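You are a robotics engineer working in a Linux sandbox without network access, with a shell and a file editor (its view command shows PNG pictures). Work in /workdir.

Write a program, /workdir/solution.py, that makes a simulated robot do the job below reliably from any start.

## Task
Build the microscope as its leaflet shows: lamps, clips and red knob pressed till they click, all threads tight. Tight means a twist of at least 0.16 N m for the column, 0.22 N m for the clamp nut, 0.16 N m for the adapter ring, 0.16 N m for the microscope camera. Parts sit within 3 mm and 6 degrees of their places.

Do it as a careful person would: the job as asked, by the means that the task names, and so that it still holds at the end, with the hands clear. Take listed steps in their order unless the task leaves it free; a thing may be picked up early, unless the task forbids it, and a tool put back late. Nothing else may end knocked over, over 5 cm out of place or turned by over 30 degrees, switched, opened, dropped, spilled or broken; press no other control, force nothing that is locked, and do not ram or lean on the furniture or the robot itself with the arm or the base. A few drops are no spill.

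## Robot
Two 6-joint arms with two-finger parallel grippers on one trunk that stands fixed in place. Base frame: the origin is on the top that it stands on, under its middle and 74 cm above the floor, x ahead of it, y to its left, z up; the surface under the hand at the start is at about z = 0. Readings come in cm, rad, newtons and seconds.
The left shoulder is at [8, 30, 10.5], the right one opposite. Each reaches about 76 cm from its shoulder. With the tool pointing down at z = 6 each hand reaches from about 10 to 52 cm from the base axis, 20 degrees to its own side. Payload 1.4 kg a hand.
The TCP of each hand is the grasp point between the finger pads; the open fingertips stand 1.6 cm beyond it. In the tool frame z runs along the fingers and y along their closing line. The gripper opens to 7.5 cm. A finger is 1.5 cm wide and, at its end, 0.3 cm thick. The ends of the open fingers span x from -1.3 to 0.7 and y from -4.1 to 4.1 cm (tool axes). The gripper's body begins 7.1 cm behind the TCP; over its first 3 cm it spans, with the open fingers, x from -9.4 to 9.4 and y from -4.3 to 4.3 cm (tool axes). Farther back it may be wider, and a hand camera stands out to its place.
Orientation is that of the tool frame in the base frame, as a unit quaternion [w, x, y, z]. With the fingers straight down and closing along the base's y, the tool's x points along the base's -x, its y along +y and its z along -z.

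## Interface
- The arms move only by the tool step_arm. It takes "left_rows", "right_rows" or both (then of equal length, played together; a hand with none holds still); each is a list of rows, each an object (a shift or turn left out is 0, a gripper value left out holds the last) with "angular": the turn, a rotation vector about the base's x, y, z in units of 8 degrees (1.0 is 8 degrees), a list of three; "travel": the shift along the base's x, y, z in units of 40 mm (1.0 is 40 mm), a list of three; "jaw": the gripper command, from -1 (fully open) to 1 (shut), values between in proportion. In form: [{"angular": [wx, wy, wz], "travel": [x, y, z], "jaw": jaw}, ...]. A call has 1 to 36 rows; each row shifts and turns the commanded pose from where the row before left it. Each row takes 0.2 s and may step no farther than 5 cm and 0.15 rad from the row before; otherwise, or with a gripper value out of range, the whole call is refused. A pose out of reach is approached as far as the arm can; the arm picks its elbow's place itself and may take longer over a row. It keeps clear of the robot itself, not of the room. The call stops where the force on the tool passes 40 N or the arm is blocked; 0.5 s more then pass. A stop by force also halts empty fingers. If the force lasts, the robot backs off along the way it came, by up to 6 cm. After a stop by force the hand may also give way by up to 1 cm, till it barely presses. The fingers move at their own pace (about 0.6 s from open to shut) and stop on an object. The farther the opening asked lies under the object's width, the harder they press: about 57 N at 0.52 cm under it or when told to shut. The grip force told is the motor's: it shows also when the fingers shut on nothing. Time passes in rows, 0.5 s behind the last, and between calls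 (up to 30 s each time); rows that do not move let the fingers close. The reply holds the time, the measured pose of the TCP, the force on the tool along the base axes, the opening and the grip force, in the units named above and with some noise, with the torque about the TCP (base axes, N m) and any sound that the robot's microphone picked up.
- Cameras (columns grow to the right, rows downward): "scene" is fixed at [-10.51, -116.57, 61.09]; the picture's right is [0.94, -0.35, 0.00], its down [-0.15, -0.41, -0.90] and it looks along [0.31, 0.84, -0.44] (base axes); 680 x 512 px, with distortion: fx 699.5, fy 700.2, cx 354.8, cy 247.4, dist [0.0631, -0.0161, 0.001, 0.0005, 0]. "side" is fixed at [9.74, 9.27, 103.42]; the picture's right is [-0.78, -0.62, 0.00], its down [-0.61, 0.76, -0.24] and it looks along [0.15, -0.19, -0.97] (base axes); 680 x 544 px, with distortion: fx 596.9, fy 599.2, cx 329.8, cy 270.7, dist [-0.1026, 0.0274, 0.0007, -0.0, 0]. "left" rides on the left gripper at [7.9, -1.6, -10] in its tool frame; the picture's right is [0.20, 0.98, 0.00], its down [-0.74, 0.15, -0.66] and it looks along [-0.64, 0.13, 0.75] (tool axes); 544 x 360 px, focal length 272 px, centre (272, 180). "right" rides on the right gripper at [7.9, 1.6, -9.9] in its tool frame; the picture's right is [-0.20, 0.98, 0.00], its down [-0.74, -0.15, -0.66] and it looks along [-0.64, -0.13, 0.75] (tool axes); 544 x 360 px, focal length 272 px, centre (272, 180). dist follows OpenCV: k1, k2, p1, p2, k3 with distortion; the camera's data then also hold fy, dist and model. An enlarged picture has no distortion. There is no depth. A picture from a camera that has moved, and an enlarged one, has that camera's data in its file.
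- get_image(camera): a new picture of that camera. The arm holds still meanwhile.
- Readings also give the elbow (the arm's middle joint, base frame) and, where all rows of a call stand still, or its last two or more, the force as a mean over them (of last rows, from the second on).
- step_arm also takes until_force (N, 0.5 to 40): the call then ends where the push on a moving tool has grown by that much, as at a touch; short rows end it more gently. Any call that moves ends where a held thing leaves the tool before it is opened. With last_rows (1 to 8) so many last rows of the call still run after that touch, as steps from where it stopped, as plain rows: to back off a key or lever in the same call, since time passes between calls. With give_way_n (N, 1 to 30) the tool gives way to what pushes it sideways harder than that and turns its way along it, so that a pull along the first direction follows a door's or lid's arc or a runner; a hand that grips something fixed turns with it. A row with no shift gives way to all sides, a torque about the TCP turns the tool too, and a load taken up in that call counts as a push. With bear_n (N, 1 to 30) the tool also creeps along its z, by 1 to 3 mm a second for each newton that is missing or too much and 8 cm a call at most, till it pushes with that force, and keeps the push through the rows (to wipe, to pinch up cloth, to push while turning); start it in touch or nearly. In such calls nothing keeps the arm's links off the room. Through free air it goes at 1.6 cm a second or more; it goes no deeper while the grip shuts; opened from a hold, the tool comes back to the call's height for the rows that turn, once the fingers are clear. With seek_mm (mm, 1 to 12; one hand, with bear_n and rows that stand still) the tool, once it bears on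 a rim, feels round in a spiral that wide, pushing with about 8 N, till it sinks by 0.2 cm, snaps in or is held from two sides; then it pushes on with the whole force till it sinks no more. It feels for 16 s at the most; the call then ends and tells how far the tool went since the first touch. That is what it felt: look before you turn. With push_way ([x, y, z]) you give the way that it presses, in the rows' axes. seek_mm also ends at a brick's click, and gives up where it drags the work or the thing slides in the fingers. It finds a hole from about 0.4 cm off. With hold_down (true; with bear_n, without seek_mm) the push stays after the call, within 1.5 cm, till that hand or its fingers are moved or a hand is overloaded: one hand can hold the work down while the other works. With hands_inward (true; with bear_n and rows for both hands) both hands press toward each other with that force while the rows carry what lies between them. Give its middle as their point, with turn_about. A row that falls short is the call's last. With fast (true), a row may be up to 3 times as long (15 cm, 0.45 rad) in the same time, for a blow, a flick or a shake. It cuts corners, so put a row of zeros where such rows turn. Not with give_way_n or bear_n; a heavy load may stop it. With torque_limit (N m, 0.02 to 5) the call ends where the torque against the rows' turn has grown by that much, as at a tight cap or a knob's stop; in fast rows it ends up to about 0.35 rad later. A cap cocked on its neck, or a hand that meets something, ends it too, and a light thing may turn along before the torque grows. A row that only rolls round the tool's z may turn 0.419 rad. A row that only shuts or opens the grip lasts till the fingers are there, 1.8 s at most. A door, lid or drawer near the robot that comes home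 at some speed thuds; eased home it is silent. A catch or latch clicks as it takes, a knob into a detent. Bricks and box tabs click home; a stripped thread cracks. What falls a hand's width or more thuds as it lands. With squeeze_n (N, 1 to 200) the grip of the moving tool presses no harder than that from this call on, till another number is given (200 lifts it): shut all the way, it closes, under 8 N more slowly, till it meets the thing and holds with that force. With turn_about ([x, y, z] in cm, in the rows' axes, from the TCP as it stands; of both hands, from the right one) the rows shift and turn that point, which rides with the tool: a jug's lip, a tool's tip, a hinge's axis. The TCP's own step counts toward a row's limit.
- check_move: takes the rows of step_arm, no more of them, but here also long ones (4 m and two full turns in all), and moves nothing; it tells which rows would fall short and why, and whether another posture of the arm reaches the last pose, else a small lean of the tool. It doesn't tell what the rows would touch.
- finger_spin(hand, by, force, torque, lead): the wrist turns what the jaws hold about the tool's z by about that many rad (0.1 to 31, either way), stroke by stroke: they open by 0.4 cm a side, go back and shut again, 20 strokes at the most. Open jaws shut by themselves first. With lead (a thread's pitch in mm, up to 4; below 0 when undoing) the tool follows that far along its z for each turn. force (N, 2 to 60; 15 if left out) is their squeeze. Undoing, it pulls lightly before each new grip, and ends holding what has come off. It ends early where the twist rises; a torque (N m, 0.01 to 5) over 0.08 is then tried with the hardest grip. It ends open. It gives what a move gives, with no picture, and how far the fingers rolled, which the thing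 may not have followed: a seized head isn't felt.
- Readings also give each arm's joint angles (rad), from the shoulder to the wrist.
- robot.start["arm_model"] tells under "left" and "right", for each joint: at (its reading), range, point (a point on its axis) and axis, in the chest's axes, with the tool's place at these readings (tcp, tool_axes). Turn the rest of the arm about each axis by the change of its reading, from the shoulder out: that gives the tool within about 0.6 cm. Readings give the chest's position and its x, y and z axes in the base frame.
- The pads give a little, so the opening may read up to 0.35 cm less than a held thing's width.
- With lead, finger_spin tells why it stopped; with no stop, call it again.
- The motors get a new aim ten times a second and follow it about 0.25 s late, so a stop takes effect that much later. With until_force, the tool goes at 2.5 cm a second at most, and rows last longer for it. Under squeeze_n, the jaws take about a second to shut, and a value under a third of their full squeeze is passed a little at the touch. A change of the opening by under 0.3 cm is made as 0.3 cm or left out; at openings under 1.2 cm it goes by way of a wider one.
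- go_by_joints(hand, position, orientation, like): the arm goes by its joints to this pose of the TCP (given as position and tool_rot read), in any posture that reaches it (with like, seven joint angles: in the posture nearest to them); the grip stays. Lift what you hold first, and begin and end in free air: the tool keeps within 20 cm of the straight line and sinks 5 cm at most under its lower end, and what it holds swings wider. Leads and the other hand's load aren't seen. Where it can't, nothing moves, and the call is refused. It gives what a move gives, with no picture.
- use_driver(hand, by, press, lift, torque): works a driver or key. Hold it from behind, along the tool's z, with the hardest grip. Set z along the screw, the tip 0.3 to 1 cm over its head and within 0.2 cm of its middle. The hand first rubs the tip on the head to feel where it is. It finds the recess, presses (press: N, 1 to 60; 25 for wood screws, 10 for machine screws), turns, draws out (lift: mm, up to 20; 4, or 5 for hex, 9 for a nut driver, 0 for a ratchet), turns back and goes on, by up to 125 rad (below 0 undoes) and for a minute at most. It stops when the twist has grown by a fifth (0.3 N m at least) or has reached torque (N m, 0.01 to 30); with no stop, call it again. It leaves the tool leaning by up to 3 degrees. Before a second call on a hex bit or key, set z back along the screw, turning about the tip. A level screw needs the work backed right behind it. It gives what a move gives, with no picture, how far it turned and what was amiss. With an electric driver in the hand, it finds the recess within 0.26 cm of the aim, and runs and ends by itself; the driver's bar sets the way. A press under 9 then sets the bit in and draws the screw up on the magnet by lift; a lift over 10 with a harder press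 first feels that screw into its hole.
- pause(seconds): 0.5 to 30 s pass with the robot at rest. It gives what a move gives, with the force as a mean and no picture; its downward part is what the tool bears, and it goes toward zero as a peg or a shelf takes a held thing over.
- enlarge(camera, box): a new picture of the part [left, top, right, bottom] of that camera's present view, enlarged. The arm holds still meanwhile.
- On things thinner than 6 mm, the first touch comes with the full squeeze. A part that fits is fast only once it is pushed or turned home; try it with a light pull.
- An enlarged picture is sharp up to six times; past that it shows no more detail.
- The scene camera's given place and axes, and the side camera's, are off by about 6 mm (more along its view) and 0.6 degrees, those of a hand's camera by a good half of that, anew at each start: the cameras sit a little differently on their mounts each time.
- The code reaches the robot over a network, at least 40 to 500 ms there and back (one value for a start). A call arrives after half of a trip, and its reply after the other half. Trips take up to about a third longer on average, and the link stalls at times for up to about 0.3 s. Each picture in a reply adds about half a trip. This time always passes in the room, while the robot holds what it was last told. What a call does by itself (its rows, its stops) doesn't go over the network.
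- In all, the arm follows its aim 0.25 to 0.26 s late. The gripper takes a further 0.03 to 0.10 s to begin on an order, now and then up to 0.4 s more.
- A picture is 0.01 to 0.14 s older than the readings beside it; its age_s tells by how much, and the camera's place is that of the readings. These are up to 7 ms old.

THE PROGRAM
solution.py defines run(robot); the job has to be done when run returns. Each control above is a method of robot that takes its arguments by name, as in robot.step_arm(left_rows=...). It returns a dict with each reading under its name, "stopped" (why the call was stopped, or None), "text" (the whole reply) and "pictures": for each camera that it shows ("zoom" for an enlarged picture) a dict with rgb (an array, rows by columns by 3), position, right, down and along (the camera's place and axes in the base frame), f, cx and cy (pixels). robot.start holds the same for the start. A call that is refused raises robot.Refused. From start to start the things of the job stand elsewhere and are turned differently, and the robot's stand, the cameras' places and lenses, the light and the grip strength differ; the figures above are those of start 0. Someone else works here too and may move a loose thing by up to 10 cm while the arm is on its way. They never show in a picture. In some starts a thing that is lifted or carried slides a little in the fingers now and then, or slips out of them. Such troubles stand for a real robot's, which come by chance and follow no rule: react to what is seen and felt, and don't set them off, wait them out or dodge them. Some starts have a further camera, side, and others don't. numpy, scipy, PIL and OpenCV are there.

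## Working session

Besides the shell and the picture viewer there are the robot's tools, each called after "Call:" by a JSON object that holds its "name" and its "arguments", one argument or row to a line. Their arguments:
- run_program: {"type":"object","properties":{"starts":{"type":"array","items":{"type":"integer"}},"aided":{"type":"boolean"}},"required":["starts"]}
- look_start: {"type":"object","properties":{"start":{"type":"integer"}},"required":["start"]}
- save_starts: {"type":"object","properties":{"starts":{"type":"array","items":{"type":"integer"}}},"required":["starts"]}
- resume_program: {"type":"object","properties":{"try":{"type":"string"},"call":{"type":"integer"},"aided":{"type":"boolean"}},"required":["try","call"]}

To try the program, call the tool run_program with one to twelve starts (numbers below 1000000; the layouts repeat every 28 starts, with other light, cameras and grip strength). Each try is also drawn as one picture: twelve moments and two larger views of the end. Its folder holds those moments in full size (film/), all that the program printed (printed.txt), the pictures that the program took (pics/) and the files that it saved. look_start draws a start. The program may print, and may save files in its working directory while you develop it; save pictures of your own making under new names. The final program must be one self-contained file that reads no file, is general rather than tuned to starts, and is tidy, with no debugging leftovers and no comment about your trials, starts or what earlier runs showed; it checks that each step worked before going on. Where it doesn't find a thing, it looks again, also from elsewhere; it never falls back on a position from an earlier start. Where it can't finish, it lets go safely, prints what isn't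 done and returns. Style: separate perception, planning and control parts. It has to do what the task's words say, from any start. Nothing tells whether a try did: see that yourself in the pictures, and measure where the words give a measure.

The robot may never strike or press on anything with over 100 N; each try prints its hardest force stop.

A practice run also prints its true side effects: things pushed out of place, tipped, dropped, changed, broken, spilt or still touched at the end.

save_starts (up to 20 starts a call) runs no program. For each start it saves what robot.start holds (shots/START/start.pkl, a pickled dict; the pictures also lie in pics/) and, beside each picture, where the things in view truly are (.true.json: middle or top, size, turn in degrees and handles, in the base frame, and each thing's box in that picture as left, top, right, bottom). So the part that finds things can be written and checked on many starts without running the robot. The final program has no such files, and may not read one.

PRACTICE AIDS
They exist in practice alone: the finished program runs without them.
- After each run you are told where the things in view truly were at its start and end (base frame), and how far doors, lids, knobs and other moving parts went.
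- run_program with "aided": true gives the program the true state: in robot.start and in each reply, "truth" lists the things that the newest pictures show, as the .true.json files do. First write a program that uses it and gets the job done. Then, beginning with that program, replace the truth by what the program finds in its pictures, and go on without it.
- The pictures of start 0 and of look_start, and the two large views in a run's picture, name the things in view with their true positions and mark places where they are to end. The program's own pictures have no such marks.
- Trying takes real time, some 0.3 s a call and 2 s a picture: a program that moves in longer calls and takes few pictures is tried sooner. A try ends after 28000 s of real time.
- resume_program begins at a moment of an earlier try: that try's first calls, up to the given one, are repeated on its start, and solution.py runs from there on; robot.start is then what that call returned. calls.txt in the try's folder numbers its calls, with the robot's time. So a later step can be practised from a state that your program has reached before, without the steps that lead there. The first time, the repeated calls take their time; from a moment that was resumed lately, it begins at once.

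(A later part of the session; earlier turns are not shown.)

```bash
cd /workdir; grep -v "   fit" runs/011_start0/log.txt | cut -c1-330; grep BAD runs/011_start0/log.txt | tr '\n' ';'
```

```text
18 missing []
18 SAVED survey
18 TAKE knob right 28.00
28 at grasp [-0.06  0.05  0.1  -0.   -0.    0.  ]
29 width 2.06 2.22
31 in hand [-0.03 -0.06  0.02  0.    0.    0.  ]
34 own [-0.12  0.32  2.52  1.54 -0.41  0.52] [0.05 0.07 0.05 0.01 0.01 0.02]
37 both [-0.1   0.33  2.55  1.56 -0.42  0.55] [0.02 0.02 0.02 0.01 0.01 0.02]
38 moved [ 0.16 -0.19  1.68  0.19 -0.49 -0.02]
40 seen [ 0.2  -0.2   1.69 -0.03 -0.61 -0.12]
41 moved [ 0.02 -0.01  1.33 -0.15  0.06 -0.03]
43 seen [ 0.07 -0.03  1.33 -0.5  -0.01 -0.06]
44 moved [ 0.03 -0.01  1.22 -0.34  0.08 -0.18]
46 seen [ 0.05 -0.03  1.22 -0.54  0.09 -0.18]
46 SAVED knob
47 None 81.30 [-0.08  0.02  0.87 -0.11  0.2  -0.07] [0.8, -0.7, 0.1] ['left_position: [33.11, -1.75, 10.22]', 'left_tool_rot: [0.303, 0.686, 0.522, -0.406]', 'left_ft_force: [-0.1, 0.4, 0.2]', 'left_ft_torque: [0.05, 0.04, 0.03]', 'left_finger_gap: 7.49', 'left_finger_force: 0.1', 'left_joint angles: [0.576, 0.262, 0.0, 1.843, 0
48 None 98.90 [-0.08  0.05  0.14  2.09 -1.15  0.55] [-2.5, -0.4, 9.8] ['left_position: [33.06, -1.74, 10.17]', 'left_tool_rot: [0.303, 0.686, 0.523, -0.406]', 'left_ft_force: [0.2, 0.8, 0.6]', 'left_mean force: [0.26, -0.02, 0.32]', 'left_ft_torque: [0.04, 0.0, 0.02]', 'left_finger_gap: 7.49', 'left_finger_force: 0.1', 'left_joi
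50 [ 0.03  0.06  0.19  2.09 -1.33  0.47]
51 None 101.50 [ 0.    0.13  0.08  2.65 -1.23 -0.14] [-5.4, -3.3, 20.8] ['left_position: [33.06, -1.74, 10.17]', 'left_tool_rot: [0.303, 0.686, 0.523, -0.406]', 'left_ft_force: [-0.7, -0.1, 1.0]', 'left_mean force: [0.15, 0.23, 0.24]', 'left_ft_torque: [0.01, -0.03, -0.02]', 'left_finger_gap: 7.49', 'left_finger_force: 0.0', 'le
52 None 103.70 [ 0.11  0.05 -0.3   2.68 -1.94 -0.04] [-9.2, -4.3, 30.2] ['left_position: [33.05, -1.74, 10.16]', 'left_tool_rot: [0.302, 0.686, 0.522, -0.407]', 'left_ft_force: [0.3, 0.3, 0.0]', 'left_mean force: [0.16, 0.03, 0.21]', 'left_ft_torque: [0.03, -0.01, 0.01]', 'left_finger_gap: 7.49', 'left_finger_force: 0.2', 'left_
54 [ 0.1   0.04 -0.3   2.6  -1.93 -0.04]
58 END [ 0.03  0.4  -0.6   2.91 -1.79 -0.37]
58 TAKE clip 1 right 21.00
67 at grasp [0.11 0.02 0.12 0.   0.   0.  ]
68 width 1.03 1.14
70 in hand [0.   0.01 0.13 0.   0.   0.  ]
74 own [ 0.19  0.42  2.95  1.95 -0.79  0.35] [0.13 0.13 0.13 0.05 0.05 0.07]
77 both [ 0.19  0.42  2.95  1.95 -0.78  0.36] [0.13 0.13 0.13 0.05 0.05 0.07]
78 moved [-0.05 -0.06  1.03 -0.11 -0.31  0.09]
80 seen [-0.08 -0.14  0.92 -0.28 -0.34  0.14]
81 moved [-0.13 -0.13  0.8  -0.25 -0.19  0.16]
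83 seen [-0.15 -0.09  0.82 -0.17 -0.13  0.15]
84 moved [-0.1  -0.08  0.76 -0.26 -0.07  0.17]
86 seen [-0.1  -0.08  0.76 -0.26 -0.07  0.17]
87 moved [-0.07 -0.14  0.97 -0.23  0.02 -0.2 ]
89 seen [-0.03 -0.13  0.96 -0.26 -0.03 -0.25]
90 moved [ 0.01 -0.04  1.2   0.16  0.24 -0.31]
92 seen [-0.01  0.02  1.24  0.29  0.31 -0.32]
92 SAVED clip 1
93 None 148.70 [0.05 0.12 0.9  0.42 0.31 0.03] [0.7, 0.2, 0.0] ['left_position: [42.15, 7.15, 10.67]', 'left_tool_rot: [0.306, 0.684, 0.524, -0.405]', 'left_ft_force: [1.0, 0.6, 0.4]', 'left_ft_torque: [0.02, 0.03, 0.04]', 'left_finger_gap: 7.49', 'left_finger_force: 0.0', 'left_joint angles: [0.269, 0.557, 0.0, 1.37, 1.218, 0.5
94 None 166.70 [ 0.08  0.15 -0.04  1.04  0.47  0.63] [-1.9, 0.6, 11.5] ['left_position: [42.12, 7.13, 10.65]', 'left_tool_rot: [0.305, 0.684, 0.524, -0.406]', 'left_ft_force: [-0.2, -0.9, -0.6]', 'left_mean force: [0.33, 0.13, 0.21]', 'left_ft_torque: [-0.01, 0.0, 0.03]', 'left_finger_gap: 7.49', 'left_finger_force: 0.1', 'left_
96 [0.06 0.15 0.01 1.1  0.48 0.67]
97 None 169.40 [ 0.11  0.16 -0.01  1.68  0.4   0.87] [-2.6, -1.2, 18.9] ['left_position: [42.12, 7.13, 10.65]', 'left_tool_rot: [0.305, 0.684, 0.524, -0.406]', 'left_ft_force: [0.0, 1.0, 0.4]', 'left_mean force: [0.12, 0.15, 0.13]', 'left_ft_torque: [0.01, 0.02, 0.0]', 'left_finger_gap: 7.49', 'left_finger_force: 0.0', 'left_joi
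98 None 171.60 [ 0.09  0.1  -0.14  2.41  0.7   1.44] [-7.0, -2.8, 26.6] ['left_position: [42.12, 7.13, 10.65]', 'left_tool_rot: [0.305, 0.684, 0.524, -0.406]', 'left_ft_force: [0.2, 0.0, 0.6]', 'left_mean force: [0.16, 0.11, 0.02]', 'left_ft_torque: [0.03, -0.03, 0.0]', 'left_finger_gap: 7.49', 'left_finger_force: 0.1', 'left_jo
100 [ 0.07  0.15 -0.02  2.58  0.75  1.5 ]
104 END [-0.23  0.57 -0.78  2.59  0.83  1.39]
104 TAKE lamp 1 right 35.00
113 at grasp [ 0.15 -0.06 -0.02 -0.    0.    0.  ]
114 width 1.39 1.50
116 in hand [ 0.04  0.14  0.19  0.02 -0.   -0.03]
120 own [ 0.11  0.25  2.56  0.83 -0.    0.25] [0.02 0.05 0.02 0.01 0.   0.01]
123 both [ 0.1   0.14  2.59  0.81 -0.1   0.28] [0.02 0.02 0.02 0.   0.   0.01]
124 moved [ 0.06  0.11  1.46  0.16 -0.32 -0.03]
126 seen [ 0.03  0.1   1.44  0.23 -0.23 -0.07]
127 moved [ 0.02  0.03  1.33 -0.04 -0.25  0.01]
129 seen [ 0.    0.04  1.38  0.06 -0.17  0.01]
129 SAVED lamp 1
130 None 211.70 [-0.   -0.06  0.89 -0.1   0.09 -0.  ] [1.0, 2.1, 1.3] ['left_position: [40.76, 10.43, 14.82]', 'left_tool_rot: [0.299, 0.641, 0.637, -0.308]', 'left_ft_force: [-0.7, 0.0, 0.2]', 'left_ft_torque: [-0.02, -0.03, 0.03]', 'left_finger_gap: 7.49', 'left_finger_force: 0.0', 'left_joint angles: [0.264, 0.265, 0.0, 1.552
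131 None 229.50 [ 0.05  0.14  0.05  0.86  0.17 -0.13] [-6.5, -2.0, 10.4] ['left_position: [40.8, 10.43, 14.84]', 'left_tool_rot: [0.299, 0.641, 0.636, -0.308]', 'left_ft_force: [0.2, 0.1, 0.0]', 'left_mean force: [-0.86, 0.1, -0.32]', 'left_ft_torque: [-0.03, 0.02, -0.03]', 'left_finger_gap: 7.49', 'left_finger_force: 0.0', 'lef
133 [ 0.03  0.16  0.1   0.93  0.2  -0.1 ]
134 None 232.20 [0.06 0.18 0.03 1.26 0.02 0.75] [-7.8, -3.0, 20.8] ['left_position: [40.8, 10.43, 14.84]', 'left_tool_rot: [0.299, 0.641, 0.636, -0.308]', 'left_ft_force: [-0.2, 0.0, -0.7]', 'left_mean force: [-0.81, 0.14, -0.17]', 'left_ft_torque: [0.0, 0.03, -0.02]', 'left_finger_gap: 7.49', 'left_finger_force: 0.1', 'left_joi
135 None 234.40 [-0.02  0.13  0.01  2.48  0.09  1.36] [-11.6, -4.2, 24.8] ['left_position: [40.8, 10.43, 14.84]', 'left_tool_rot: [0.299, 0.641, 0.636, -0.308]', 'left_ft_force: [-0.5, -0.4, 0.5]', 'left_mean force: [-0.7, -0.05, -0.2]', 'left_ft_torque: [0.04, 0.01, 0.0]', 'left_finger_gap: 7.49', 'left_finger_force: 0.1', 'lef
137 [0.01 0.16 0.07 2.55 0.05 1.38]
141 END [-0.2   0.96 -1.01  3.91 -0.08  1.27]
18    fit r washer 58 0.45/0.2 BAD;53    fit l knob 151 0.57/2.9 BAD;54    fit r base 300 0.15/1.9 BAD;57    fit l base 300 0.53/1.1 BAD;57    fit l knob 195 0.33/1.4 BAD;58    fit r base 300 0.57/2.1 BAD;58    fit r knob 250 0.53/2.7 BAD;70    fit r clip 1 183 0.31/1.4 BAD;74    fit r clip 1 165 0.53/1.3 BAD;77    fit l clip 1 268 0.56/1.0 BAD;79    fit l clip 1 296 0.49/2.8 BAD;80    fit r clip 1 151 0.42/0.5 BAD;82    fit l clip 1 278 0.60/2.3 BAD;83    fit r clip 1 157 0.44/1.0 BAD;85    fit l clip 1 276 0.59/2.2 BAD;86    fit r base 300 0.37/2.7 BAD;86    fit r clip 1 157 0.34/0.6 BAD;88    fit l clip 1 277 0.51/1.6 BAD;89    fit r clip 1 152 0.39/0.6 BAD;91    fit l clip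 1 277 0.58/1.1 BAD;92    fit r clip 1 153 0.39/0.5 BAD;95    fit l clip 1 184 0.44/2.6 BAD;96    fit r clip 1 144 0.38/0.5 BAD;99    fit l clip 1 198 0.44/2.0 BAD;100    fit r clip 1 153 0.40/0.7 BAD;103    fit l base 300 0.51/1.6 BAD;103    fit l clip 1 88 0.51/1.0 BAD;104    fit r base 300 0.50/1.2 BAD;104    fit r clip 1 172 0.35/3.3 BAD;107    fit r tray 266 0.46/1.5 BAD;107    fit r lamp 2 151 0.40/1.4 BAD;107    fit r clip 2 86 0.17/0.4 BAD;132    fit l base 300 0.56/3.4 BAD;132    fit l lamp 1 20 0.55/2.5 BAD;133    fit r lamp 1 225 0.57/0.8 BAD;136    fit l base 300 0.42/2.3 BAD;137    fit r lamp 1 225 0.46/0.7 BAD;140    fit l base 300 0.53/3.1 BAD;140    fit l lamp 1 300 0.14/2.8 BAD;141    fit r lamp 1 278 0.23/2.6 BAD;
```

```bash
cd /workdir; ls; wc -l src/*.py dev/*.py; cat solution.py
```

```text
dev
mont.py
pics
runs
shots
solution.py
src
start0
t1.py
t2.py
t3.py
t4.py
t5.py
t6.py
t_kin.py
v
   182 src/a_geometry.py
   227 src/b_solids.py
   142 src/c_kit.py
   175 src/d_sight.py
   163 src/e_belief.py
   211 src/f_find.py
   190 src/g_plan.py
   168 src/h_grasp.py
    98 src/i_control.py
   154 src/j_job.py
    29 dev/devrun.py
    23 dev/fake.py
    50 dev/fitdev.py
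    26 dev/meas.py
    15 dev/ov.py
    65 dev/pm.py
    29 dev/rec.py
    49 dev/shapefit.py
    19 dev/show.py
    28 dev/simple.py
  2043 total
import sys; sys.path.insert(0,'/workdir/dev')
from devrun import *
def run(robot):
    robot=start(robot); b=Builder(robot); B=b.belief
    b.survey(); log('missing',[k for k in ON_TABLE if not B.knows(k)]); save(b,'survey')
    for name in ('knob','clip 1','lamp 1'):
        t=takings(B,name)[0]; log('TAKE',name,t.hand,t.lean/DEG); b.take(name,t); seat,hold,miss=b.bring(name,t); a=b.arms[t.hand]; save(b,name,t=t)
        h=t.hand
        def tell(r): log(r['stopped'],r['time'],miss(),r[h+'_ft_force'],r['text'].split('\n')[-3:] if 0 else [l for l in r['text'].split('\n') if not l.startswith((h,'time','chest'))])
        tell(a.line(seat(PARTS[name].depth-0.25)@hold(),step=.2))
        tell(a.send([{}]*4,bear_n=12,seek_mm=4,push_way=[0,0,-1]))
        for e in SIDE: b.inspect(e,name,['base'])
        log(miss())
        for F in (20,30):
            tell(a.send([{}]*8,bear_n=F,push_way=[0,0,-1]))
        for e in SIDE: b.inspect(e,name,['base'])
        log(miss())
        a.open(t.grip.width+.9); B.hang(name,'base'); B.loosen(name,spread(.1,2))
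        room=b.room(h); a.line(way_out(room,a.tool,room.body()))
        for e in SIDE: b.inspect(e,name,['base'])
        log('END',miss())
```

```bash
cd /workdir; cat src/a_geometry.py src/b_solids.py src/c_kit.py
```

```text
from copy import copy
from functools import lru_cache

import cv2
import numpy as np
from scipy.sparse.csgraph import dijkstra
from scipy.spatial import ConvexHull, cKDTree
from scipy.spatial.transform import Rotation

# =====================================================================================
# Geometry.  Lengths in cm, angles in rad; a pose is a 4 x 4 matrix.
# =====================================================================================

EX, EY, EZ = np.eye(3)
DEG = np.pi / 180


def unit(v):
    v = np.asarray(v, float)
    return v / (np.linalg.norm(v, axis=-1, keepdims=True) + 1e-12)


def rot(v):
    """Rotation matrix of a rotation vector."""
    return cv2.Rodrigues(np.asarray(v, float).reshape(3, 1))[0]


def rotvec(m):
    return Rotation.from_matrix(m[:3, :3]).as_rotvec()


def pose(position=(0, 0, 0), turn=None):
    t = np.eye(4)
    t[:3, 3] = position
    if turn is not None:
        t[:3, :3] = turn
    return t


def upright(x, y, z=0.0, yaw=0.0):
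    return pose((x, y, z), rot(EZ * yaw))


def inv(t):
    return pose(-t[:3, :3].T @ t[:3, 3], t[:3, :3].T)


def apply(t, points):
    return np.asarray(points, float) @ t[:3, :3].T + t[:3, 3]


def shifted(t, by):
    return pose(t[:3, 3] + by, t[:3, :3])


def turned(t, turn, about):
    """The pose t after a turn (rotation vector) about a point."""
    r = rot(turn)
    return pose(about + r @ (t[:3, 3] - about), r @ t[:3, :3])


def twist(x):
    """The pose of a small shift x[:3] and turn x[3:]."""
    return pose(x[:3], rot(x[3:]))


def untwist(t):
    return np.r_[t[:3, 3], rotvec(t)]


def carry(t):
    """The 6 x 6 matrix that takes a twist out of the frame t."""
    r, (x, y, z) = t[:3, :3], t[:3, 3]
    return np.block([[r, np.array([[0, -z, y], [z, 0, -x], [-y, x, 0]]) @ r], [np.zeros((3, 3)), r]])


def frame_along(a, b):
    """A frame at a whose z points to b."""
    z = unit(np.subtract(b, a))
    x = unit(np.cross(EY if abs(z[1]) < 0.9 else EX, z))
    return pose(a, np.array([x, np.cross(z, x), z]).T)


def blend(a, b, s):
    return pose(a[:3, 3] + s * (b[:3, 3] - a[:3, 3]),
                rot(s * rotvec(b[:3, :3] @ a[:3, :3].T)) @ a[:3, :3])


def gap(a, b):
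    """Distance and angle between two poses."""
    return np.linalg.norm(a[:3, 3] - b[:3, 3]), np.linalg.norm(rotvec(a[:3, :3] @ b[:3, :3].T))


def yaw_of(t):
    return np.arctan2(t[1, 0], t[0, 0])


def tilt_of(t):
    return np.arccos(np.clip(t[2, 2], -1, 1))


def wrap(a, period=2 * np.pi):
    return (a + period / 2) % period - period / 2


def tool_turn(heading, lean=0.0, roll=0.0):
    """Tool axes with the fingers down, leaning toward the heading, the camera on the near side."""
    return rot(EZ * heading) @ rot(EY * (np.pi - lean)) @ rot(EZ * roll)


# =====================================================================================
# Arm kinematics.  Joints: base, shoulder, elbow, wrist pitch, wrist yaw, wrist roll.
# =====================================================================================

SIDE = {"left": 1.0, "right": -1.0}
OTHER = {"left": "right", "right": "left"}
JOINT_LOW = np.array([-2.583, -1.536, 0.035, -1.536, 0.035, -2.059])
JOINT_HIGH = np.array([3.019, 2.059, 3.054, 1.536, 3.107, 2.059])
SHOULDER_OUT, SHOULDER_UP, UPPER_ARM, WRIST_LINK = 2.0, 10.5, 26.4, 7.4
FOREARM, FOREARM_BEND = np.hypot(24.5, 6.0), np.arctan2(6.0, 24.5)
TCP_FROM_WRIST = np.array([4.4, 0.0, 16.63])


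def arm_foot(hand):
    return np.array([6.0, 30.0 * SIDE[hand], 0.0])


def chain(hand, q):
    """Tool pose, and a point on each joint's axis and the axis itself."""
    s = -SIDE[hand]
    plane = rot(EZ * s * q[0])
    out, across = plane[:, 0], plane[:, 1]

    def along(angle):
        return out * np.sin(angle) + EZ * np.cos(angle)

    shoulder = arm_foot(hand) + SHOULDER_OUT * out + SHOULDER_UP * EZ
    elbow = shoulder + UPPER_ARM * along(q[1])
    wrist = elbow + FOREARM * along(q[1] + q[2] - FOREARM_BEND)
    pitch = q[1] + q[2] + q[3]
    knuckle = wrist + WRIST_LINK * along(pitch)
    r5 = plane @ rot(EY * pitch) @ rot(EX * s * (q[4] - np.pi / 2))
    r6 = r5 @ rot(EZ * s * q[5])
    points = np.array([arm_foot(hand), shoulder, elbow, wrist, knuckle, knuckle])
    axes = np.array([s * EZ, across, across, across, s * r5[:, 0], s * r5[:, 2]])
    return pose(knuckle + r6 @ TCP_FROM_WRIST, r6), points, axes


def joints_for(hand, tool):
    """Joint angles for a tool pose, or None where the arm is too short."""
    s = -SIDE[hand]
    r = tool[:3, :3]
    knuckle = tool[:3, 3] - r @ TCP_FROM_WRIST - arm_foot(hand)
    heading = np.arctan2(knuckle[1], knuckle[0])
    m = rot(-EZ * heading) @ r
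    pitch = np.arctan2(m[0, 2], m[2, 2]) % (2 * np.pi)
    swing = -np.arcsin(np.clip(m[1, 2], -1, 1))
    roll = np.arctan2(m[1, 0], m[1, 1])
    out = np.hypot(knuckle[0], knuckle[1]) - SHOULDER_OUT - WRIST_LINK * np.sin(pitch)
    up = knuckle[2] - SHOULDER_UP - WRIST_LINK * np.cos(pitch)
    c = (out * out + up * up - UPPER_ARM ** 2 - FOREARM ** 2) / (2 * UPPER_ARM * FOREARM)
    if abs(c) >= 1:
        return None
    bend = np.arccos(c)
    shoulder = np.arctan2(out, up) - np.arctan2(FOREARM * np.sin(bend), UPPER_ARM + FOREARM * c)
    elbow = bend + FOREARM_BEND
    return np.array([s * heading, shoulder, elbow, pitch - shoulder - elbow, np.pi / 2 + s * swing, s * roll])


def joint_room(q):
    """How far the joints are from their ends."""
    return -1.0 if q is None else min((q - JOINT_LOW).min(), (JOINT_HIGH - q).min())


def gravity_torques(hand, q):
    """The torque (N m) that the arm's weight puts on each joint."""
    tool, points, axes = chain(hand, q)
    middles = np.array([(points[1] + points[2]) / 2, (points[2] + points[3]) / 2, points[3], points[4],
                        points[4] + 5 * tool[:3, 2]])
    weights = np.array([1.2, 1.0, 0.45, 0.4, 0.6])[:, None] * 0.0981
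    return np.array([axes[j] @ np.cross((weights * (middles - points[j]))[max(j - 1, 0):].sum(0), -EZ)
                     for j in range(6)])
from a_geometry import *

# =====================================================================================
# Solids: what parts and hands are made of.  Each can be hit by rays, tells its
# distance from points, and lists the edges that an eye at some place would see.
# =====================================================================================

BLACK, SLATE, WHITE, STEEL = (58, 58, 58), (78, 80, 84), (222, 217, 203), (178, 180, 178)
RED, BLUE, BRASS, WOOD = (205, 70, 55), (50, 120, 200), (200, 160, 50), (178, 152, 122)


class Solid:
    def moved(self, place):
        twin = copy(self)
        twin.frame, twin.middle = place @ self.frame, apply(place, self.middle)
        return twin


class Lathe(Solid):
    """A turned solid.  Its profile (r, z) runs outward, up and inward again."""

    def __init__(self, profile, colour, at=(0, 0, 0), turn=None, paint=None):
        self.frame = pose(at, turn)
        self.profile = p = np.array(profile, float)
        self.start, self.step = p[:-1], np.diff(p, axis=0)
        self.normal = unit(self.step[:, ::-1] * (1, -1))
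        self.colour = np.array([(paint or {}).get(i, colour) for i in range(len(p) - 1)], float)
        low, high = p[:, 1].min(), p[:, 1].max()
        self.middle = apply(self.frame, (0, 0, (low + high) / 2))
        self.reach = np.hypot(p[:, 0].max(), (high - low) / 2)

    def hit(self, eye, rays):
        """Length along each ray to the surface, and the normal and colour there."""
        r0, z0 = self.start.T[:, :, None]
        dr, dz = self.step.T[:, :, None]
        dz = np.where(np.abs(dz) < 1e-3, 1e-3, dz)
        slope = dr / dz
        level = r0 + slope * (eye[2] - z0)
        a = rays[:, 0] ** 2 + rays[:, 1] ** 2 - (slope * rays[:, 2]) ** 2
        b = rays[:, :2] @ eye[:2] - level * slope * rays[:, 2]
        c = eye[0] ** 2 + eye[1] ** 2 - level ** 2
        with np.errstate(invalid="ignore", divide="ignore"):
            root = np.sqrt(b * b - a * c)
            t = np.stack([(-b - root) / a, (-b + root) / a])
            s = (eye[2] + t * rays[:, 2] - z0) / dz
            t = np.where((s >= 0) & (s <= 1) & (t > 0), t, np.inf).min(0)
        face, t = t.argmin(0), t.min(0)
        outward = unit((eye + np.where(np.isfinite(t), t, 0)[:, None] * rays)[:, :2])
        return t, np.c_[outward * self.normal[face, :1], self.normal[face, 1]], self.colour[face]

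    def distance(self, points):
        p = np.c_[np.hypot(points[:, 0], points[:, 1]), points[:, 2]][:, None] - self.start
        s = np.clip((p * self.step).sum(2) / (self.step ** 2).sum(1), 0, 1)
        d = np.linalg.norm(p - s[..., None] * self.step, axis=2).min(1)
        with np.errstate(invalid="ignore", divide="ignore"):
            s = p[..., 1] / self.step[:, 1]
            crossings = ((p[..., 1] > 0) != (p[..., 1] > self.step[:, 1])) & (s * self.step[:, 0] > p[..., 0])
        return np.where(crossings.sum(1) % 2 == 1, -d, d)

    def edges(self, eye, spacing):
        """Points on rims and outlines, and the edges' directions there."""
        points, tangents = [], []
        for r, z in np.unique(self.profile[self.profile[:, 0] > 0.05], axis=0):
            count = int(np.clip(2 * np.pi * r / spacing, 8, 400))
            a = (np.arange(count) + 0.5) * 2 * np.pi / count
            points.append(np.c_[r * np.cos(a), r * np.sin(a), np.full(count, z)])
            tangents.append(np.c_[-np.sin(a), np.cos(a), np.zeros(count)])
        away, bearing = np.hypot(eye[0], eye[1]), np.arctan2(eye[1], eye[0])
        for (r, z), (dr, dz), (nr, nz) in zip(self.start, self.step, self.normal):
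            c = (r - nz / nr * (eye[2] - z)) / (away + 1e-9) if nr > 0.2 else 2.0
            count = int(round(np.hypot(dr, dz) / spacing))
            if abs(c) < 1 and count:
                s = (np.arange(count) + 0.5) / count
                for a in (bearing - np.arccos(c), bearing + np.arccos(c)):
                    out = np.array([np.cos(a), np.sin(a), 0])
                    points.append(np.outer(r + s * dr, out) + np.outer(z + s * dz, EZ))
                    tangents.append(np.tile(unit(dr * out + dz * EZ), (count, 1)))
        return np.vstack(points), np.vstack(tangents)

    def skin(self, spacing):
        """Points all over the surface."""
        points = []
        for start, step in zip(self.start, self.step):
            for s in np.linspace(0, 1, 2 + int(np.hypot(*step) / spacing)):
                r, z = start + s * step
                a = np.linspace(0, 2 * np.pi, 1 + int(np.ceil(2 * np.pi * r / spacing)), endpoint=False)
                points.append(np.c_[r * np.cos(a), r * np.sin(a), np.full(len(a), z)])
        return np.vstack(points)


class Hull(Solid):
    """A convex solid with flat faces."""

    def __init__(self, corners, colour):
        self.frame = np.eye(4)
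        self.corners = corners = np.array(corners, float)
        hull = ConvexHull(corners)
        self.triangles = corners[hull.simplices]
        self.planes = np.unique(hull.equations.round(6), axis=0)
        self.colour = np.array(colour, float)
        self.middle = (corners.min(0) + corners.max(0)) / 2
        self.reach = np.linalg.norm(corners - self.middle, axis=1).max()
        normals = hull.equations[:, :3]
        self.lines = [(*corners[np.delete(hull.simplices[i], k)], normals[i], normals[j])
                      for i, beside in enumerate(hull.neighbors) for k, j in enumerate(beside)
                      if j > i and normals[i] @ normals[j] < 0.99999]

    def hit(self, eye, rays):
        slope = self.planes[:, :3] @ rays.T
        t = -(self.planes @ np.r_[eye, 1])[:, None] / np.where(np.abs(slope) < 1e-12, 1e-12, slope)
        enter = np.where(slope <= -1e-12, t, -np.inf)
        face, enter, leave = enter.argmax(0), enter.max(0), np.where(slope > -1e-12, t, np.inf).min(0)
        return (np.where((enter < leave) & (enter > 0), enter, np.inf), self.planes[face, :3],
                np.tile(self.colour, (len(rays), 1)))

    def distance(self, points):
        return (points @ self.planes[:, :3].T + self.planes[:, 3]).max(1)

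    def edges(self, eye, spacing):
        points, tangents = [np.zeros((0, 3))], [np.zeros((0, 3))]
        for a, b, first, second in self.lines:
            facing = int(first @ (eye - a) > 0) + int(second @ (eye - a) > 0)
            count = int(np.linalg.norm(b - a) / spacing + 0.7)
            if count and (facing == 1 or facing == 2 and first @ second < 0.8):
                points.append(a + np.outer((np.arange(count) + 0.5) / count, b - a))
                tangents.append(np.tile(unit(b - a), (count, 1)))
        return np.vstack(points), np.vstack(tangents)

    def skin(self, spacing):
        points = []
        for a, b, c in self.triangles:
            n = 1 + int(max(np.linalg.norm(b - a), np.linalg.norm(c - a), np.linalg.norm(c - b)) / spacing * 1.5)
            points += [a + (b - a) * i / n + (c - a) * j / n for i in range(n + 1) for j in range(n + 1 - i)]
        points = np.array(points)
        first = np.unique(np.round(points / spacing), axis=0, return_index=True)[1]
        return np.vstack([self.corners, points[first]])


def box(x, y, z, colour):
    return Hull([(a, b, c) for a in x for b in y for c in z], colour)


def slab(x, y, z, corner, colour):
    """A box with rounded upright edges."""
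    arc = np.linspace(0, np.pi / 2, 5)
    return Hull([(a + sa * corner * (np.cos(t) - 1), b + sb * corner * (np.sin(t) - 1), c)
                 for a, sa in zip(x, (-1, 1)) for b, sb in zip(y, (-1, 1)) for t in arc for c in z], colour)


def rod(radius, z, colour, at=(0, 0), bevel=0.0):
    top = [(radius, z[1] - bevel), (radius - bevel, z[1])] if bevel else [(radius, z[1])]
    return Lathe([(0, z[0]), (radius, z[0]), *top, (0, z[1])], colour, (*at, 0))


def tube(bore, radius, z, colour, at=(0, 0), bevel=0.0):
    top = [(bore + bevel, z[1]), (bore, z[1] - bevel)] if bevel else [(bore, z[1])]
    return Lathe([(bore, z[0]), (radius, z[0]), (radius, z[1]), *top, (bore, z[0])], colour, (*at, 0))


def wire(a, b, radius, colour):
    length, frame = np.linalg.norm(np.subtract(b, a)), frame_along(a, b)
    return Lathe([(0, 0), (radius, 0), (radius, length), (0, length)], colour, a, frame[:3, :3])


class Shape:
    """Solids that move together."""

    def __init__(self, *solids):
        self.solids = solids
        middles = np.array([s.middle for s in solids])
        reaches = np.array([s.reach for s in solids])[:, None]
        self.middle = ((middles - reaches).min(0) + (middles + reaches).max(0)) / 2
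        self.reach = (np.linalg.norm(middles - self.middle, axis=1) + reaches[:, 0]).max()
        self.skins = {}

    def skin(self, spacing=0.5):
        if spacing not in self.skins:
            points = np.vstack([apply(s.frame, s.skin(spacing)) for s in self.solids])
            self.skins[spacing] = points[np.unique(np.round(points / spacing * 2), axis=0, return_index=True)[1]]
        return self.skins[spacing]

    def distance(self, place, points, limit):
        """Least distance from the points; anything beyond the limit is told as the limit."""
        points = points[np.linalg.norm(points - apply(place, self.middle), axis=1) < self.reach + limit]
        points, least = apply(inv(place), points), limit
        for solid in self.solids if len(points) else ():
            near = points[np.linalg.norm(points - solid.middle, axis=1) < solid.reach + least]
            if len(near):
                least = min(least, solid.distance(apply(inv(solid.frame), near)).min())
        return least

    def edges(self, place, eye, spacing):
        points, tangents = [], []
        for solid in self.solids:
            p, t = solid.edges(apply(inv(place @ solid.frame), eye), spacing)
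            points.append(apply(solid.frame, p))
            tangents.append(t @ solid.frame[:3, :3].T)
        return np.vstack(points), np.vstack(tangents)


def cast(things, eye, rays):
    """Follow unit rays into (shape, place) pairs: length, index of the thing hit (or -1), lit colour."""
    length, which, colour = np.full(len(rays), np.inf), np.full(len(rays), -1), np.zeros((len(rays), 3))

    def toward(middle, reach, among):
        offset = middle - eye
        slack = offset @ offset - reach * reach
        return among if slack <= 0 else among[rays[among] @ offset > np.sqrt(slack)]

    for index, (shape, place) in enumerate(things):
        bundle = toward(apply(place, shape.middle), shape.reach, np.arange(len(rays)))
        for solid in shape.solids if len(bundle) else ():
            some = toward(apply(place, solid.middle), solid.reach, bundle)
            if len(some):
                frame = place @ solid.frame
                t, normal, paint = solid.hit(apply(inv(frame), eye), rays[some] @ frame[:3, :3])
                nearer = t < length[some]
                light = 0.62 + 0.38 * (normal[nearer] @ frame[2, :3])
                some = some[nearer]
                length[some], which[some], colour[some] = t[nearer], index, paint[nearer] * light[:, None]
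    return length, which, colour


def share_seen(eye, points, things):
    """The part of some points that no thing hides from an eye."""
    depth = np.linalg.norm(points - eye, axis=1)
    return (cast(things, eye, (points - eye) / depth[:, None])[0] > depth - 0.3).mean()
from b_solids import *

# =====================================================================================
# The kit.  Each part's origin is where its main axis meets its seat; z is up, and
# seen from the front of the microscope x points right and y away.
# =====================================================================================

COLUMN_AT, STAGE_AT, KNOB_AT = (0.0, 7.5), (0.0, -2.5), (5.8, -8.5)
CLIPS_AT, LAMPS_AT = ((-2.2, 1.8), (2.2, 1.8)), ((-5.8, 4.2), (5.8, 4.2))
TRAY_LAMPS, TRAY_CLIPS = ((-7.25, 2.25), (-2.5, 2.25)), ((2.5, 3.25), (7.0, 3.25))
TRAY_WASHER, TRAY_PLATE, TRAY_MONITOR, TRAY_COLUMN = (-6.2, -5.4), (2.0, -7.0), (3.0, 8.4), (-7.15, 8.1)
ARM_LENGTH = 10.0

SHAPES = {
    "base": Shape(
        slab((-8, 8), (-11, 11), (0.4, 2.0), 1.35, WHITE),
        tube(3.05, 3.6, (2.0, 2.33), SLATE, STAGE_AT, 0.11),
        rod(1.7, (2.0, 2.6), STEEL, COLUMN_AT, 0.05), rod(0.5, (2.6, 4.03), STEEL, COLUMN_AT, 0.1),
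        rod(0.78, (2.0, 2.3), STEEL, KNOB_AT), rod(0.3, (2.3, 3.35), STEEL, KNOB_AT, 0.12),
        *[tube(0.33, 0.8, (2.0, 3.22), BLACK, at, 0.12) for at in LAMPS_AT],
        *[tube(0.22, 0.56, (2.0, 2.95), STEEL, at, 0.12) for at in CLIPS_AT]),
    "tray": Shape(
        slab((-9.5, 9.5), (-10, 10), (0, 0.6), 0.3, WOOD),
        *[tube(0.35, 0.8, (0.6, 1.9), WOOD, at) for at in TRAY_LAMPS],
        *[tube(0.25, 0.59, (0.6, 1.6), WOOD, at) for at in TRAY_CLIPS],
        rod(1.05, (0.6, 1.5), WOOD, TRAY_WASHER), rod(2.1, (0.6, 1.5), WOOD, TRAY_PLATE)),
    "knob": Shape(rod(1.11, (0, 1.67), RED, bevel=0.14)),
    "plate": Shape(rod(2.99, (0, 0.56), BLACK)),
    "clip": Shape(
        rod(0.57, (0, 1.25), STEEL, bevel=0.13), rod(0.2, (-0.7, 0), STEEL),
        Hull([(x, y, z + dz) for x in (-0.36, 0.36) for y, z in ((-0.4, 0.16), (-4.22, -0.17)) for dz in (-0.05, 0)],
             STEEL)),
    "lamp": Shape(
        rod(0.75, (0, 2.32), BLACK), rod(0.3, (-1.0, 0), BRASS), rod(0.27, (2.32, 4.65), BLACK),
        wire((0, 0, 4.65), (0, -0.28, 5.05), 0.27, BLACK), wire((0, -0.28, 5.05), (0, -1.04, 5.34), 0.27, BLACK),
        Lathe([(0, 0), (0.5, 0), (0.75, 0.25), (0.75, 1.95), (0, 1.95)], BLACK, (0, -1.04, 5.34),
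              rot(EX * 120.1 * DEG), paint={3: WHITE})),
    "column": Shape(Lathe([(0, 0), (1.41, 0), (1.41, 4.97), (1.0, 4.97), (1.0, 18.0), (0.77, 18.27), (0.39, 18.27),
                           (0.39, 19.88), (0.29, 19.98), (0, 19.98)], STEEL)),
    "collar": Shape(tube(1.05, 1.78, (0, 1.18), BLUE)),
    "lamp bracket": Shape(
        tube(1.04, 1.7, (0, 1.96), SLATE), box((-1.0, 1.0), (-6.8, -1.4), (0, 1.12), SLATE),
        Lathe([(2.28, 0), (3.3, 0), (3.3, 0.95), (3.0, 0.95), (2.86, 0.78), (2.86, 0.28), (2.28, 0.28), (2.28, 0)],
              SLATE, (0, -ARM_LENGTH, 0))),
    "spacer": Shape(tube(1.04, 1.5, (0, 4.47), BLACK)),
    "ring light": Shape(Lathe([(1.5, 0), (2.8, 0), (2.8, 2.19), (2.5, 2.19), (2.1, 2.19), (1.8, 2.19), (1.5, 1.88),
                               (1.5, 0)], WHITE, paint={3: BLACK})),
    "focus arm": Shape(
        tube(1.04, 1.8, (0, 3.96), WHITE), box((-1.48, 1.48), (-7.75, -1.55), (0, 2.93), WHITE),
        tube(1.94, 2.6, (0, 2.96), WHITE, (0, -ARM_LENGTH), 0.17),
        *[Lathe([(0, 1.48), (1.31, 1.48), (1.31, 2.65), (1.16, 2.8), (0, 2.8)], BLACK, (0, -4.5, 1.48),
                rot(EY * s * np.pi / 2)) for s in (-1, 1)]),
    "screen bracket": Shape(
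        tube(1.04, 1.7, (0, 1.56), BLACK), box((1.3, 15.43), (-1.15, 1.15), (0, 0.66), BLACK),
        *[box((3.5, 15.43), y, (0.66, 1.76), BLACK) for y in ((-1.15, -0.74), (0.74, 1.15))],
        *[box(x, (-1.15, 1.15), (0.66, 1.76), BLACK) for x in ((3.5, 3.92), (15.02, 15.43))]),
    "washer": Shape(tube(0.45, 1.5, (0, 0.28), BRASS)),
    "nut": Shape(Lathe([(0, 0), (1.19, 0), (1.19, 0.8), (1.8, 0.8), (1.8, 2.08), (1.6, 2.28), (0, 2.28)], BLACK)),
    "lens": Shape(Lathe([(0, 0), (1.5, 0), (1.5, 1.0), (1.9, 1.42), (1.9, 1.86), (1.9, 2.08), (1.9, 5.97), (2.2, 5.97),
                         (2.2, 6.48), (1.71, 6.48), (1.71, 8.89), (1.21, 8.89), (1.21, 9.34), (1.09, 9.46),
                         (0.9, 9.46), (0, 9.46)], BLACK,
                        paint={4: BRASS, 6: STEEL, 7: STEEL, 8: STEEL, 11: STEEL, 12: STEEL, 13: STEEL})),
    "adapter": Shape(Lathe([(0, 0), (1.8, 0), (1.8, 1.78), (1.21, 1.78), (1.21, 2.23), (1.09, 2.35), (0.9, 2.35),
                            (0, 2.35)], STEEL, paint={6: BLACK})),
    "camera": Shape(
        rod(1.58, (0, 0.95), BLACK), slab((-2.32, 2.32), (-2.32, 2.32), (0.95, 4.18), 0.3, BLUE),
        *[box((-1.7, 1.7), (0.6 * k - 0.11, 0.6 * k + 0.11), (4.18, 4.2), BLACK) for k in np.arange(-2.5, 3)]),
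    "monitor": Shape(box((-5.45, 5.45), (-0.7, 0.7), (0, 7.15), STEEL),
                     box((-4.98, 4.98), (-0.72, -0.7), (1.75, 6.75), BLACK)),
}


# How the parts on the tray stand on it, and how the others lie on the table: yaw and its range either way.
ON_TRAY = {
    "plate": upright(*TRAY_PLATE, 1.5), "washer": upright(*TRAY_WASHER, 1.5), "column": upright(*TRAY_COLUMN, 0.6),
    "monitor": upright(*TRAY_MONITOR, 0.8),
    **{f"lamp {i + 1}": upright(*at, 1.9) for i, at in enumerate(TRAY_LAMPS)},
    **{f"clip {i + 1}": upright(*at, 1.6) for i, at in enumerate(TRAY_CLIPS)}}
ON_TABLE = {"base": (-90, 24), "tray": (-90, 24), "focus arm": (-90, 30), "lamp bracket": (-90, 30),
            "screen bracket": (-90, 36), "ring light": (0, 0), "lens": (0, 0), "camera": (0, 87), "collar": (0, 0),
            "knob": (0, 0), "spacer": (0, 0), "nut": (0, 0), "adapter": (0, 0)}
SHAPES["full tray"] = Shape(*SHAPES["tray"].solids, *[
    solid.moved(ON_TRAY[name]) for name in ("plate", "washer", "lamp 1", "lamp 2")
    for solid in SHAPES[name.rstrip(" 12")].solids])


def kind(name):
    return name.rstrip(" 12")


def shape_of(name):
    return SHAPES[kind(name)]


# =====================================================================================
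# The robot's own shape.  Hand parts are in the tool frame.
# =====================================================================================

OPEN = 7.5
FINGER_TIP = [(0.61, 0, 1.44), (0.61, 0.29, 1.44), (-0.57, 0, 1.44), (-0.57, 0.29, 1.44)]
FINGER_WAIST = [(0.5, 0.04, -0.84), (0.5, 0.73, -0.84), (-2.53, 0.04, -0.84), (-2.53, 0.45, -0.84)]
FINGER_ROOT = [(0.71, 0.38, -5.7), (0.71, 2.49, -5.7), (-7.17, 0.44, -5.7), (-7.17, 1.68, -5.7)]
CAMERA_MOUNT = {
    "left": pose((7.896, -1.64, -10.035), Rotation.from_matrix(np.transpose(
        [(0.203, 0.9792, 0), (-0.7385, 0.1531, -0.6566), (-0.643, 0.1332, 0.7542)])).as_matrix()),
    "right": pose((7.901, 1.629, -9.914), Rotation.from_matrix(np.transpose(
        [(-0.2027, 0.9792, 0), (-0.7385, -0.1529, -0.6567), (-0.6431, -0.1331, 0.7542)])).as_matrix())}
LINK_RADIUS = 3.6


def camera_stalk(hand):
    return np.array([(-1.6, -0.5 * SIDE[hand], -13.0), (8.9, -1.8 * SIDE[hand], -11.1)])


@lru_cache(64)
def fingers_shape(opening):
    return Shape(*[Hull((np.array(corners) + (0, opening / 2, 0)) * (1, side, 1), BLACK) for side in (-1, 1)
                   for corners in (FINGER_TIP + FINGER_WAIST, FINGER_WAIST + FINGER_ROOT)])


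@lru_cache(64)
def palm_shape(opening):
    half = max(4.7, opening / 2 + 2.6)
    return Shape(box((-9.4, 0.9), (-half, half), (-8.5, -5.3), BLACK), rod(2.9, (-19.5, -8.5), BLACK, (-4.4, 0)),
                 box((-9.4, -7.3), (-2, 2), (-11.5, -8.5), BLACK))


@lru_cache(2)
def camera_shape(hand):
    root, end = camera_stalk(hand)
    return Shape(wire(root, end, 0.7, BLACK), wire(end - (1.5, 0, 0), end + (1.5, 0, 0), 1.8, BLACK))


@lru_cache(8)
def link_shape(length):
    return Shape(rod(LINK_RADIUS, (-3, length + 3), BLACK))


def link_things(hand, q):
    """The links of an arm as (shape, place) pairs."""
    points = chain(hand, q)[1][:5]
    return [(link_shape(round(np.linalg.norm(b - a))), frame_along(a, b)) for a, b in zip(points, points[1:])]
```

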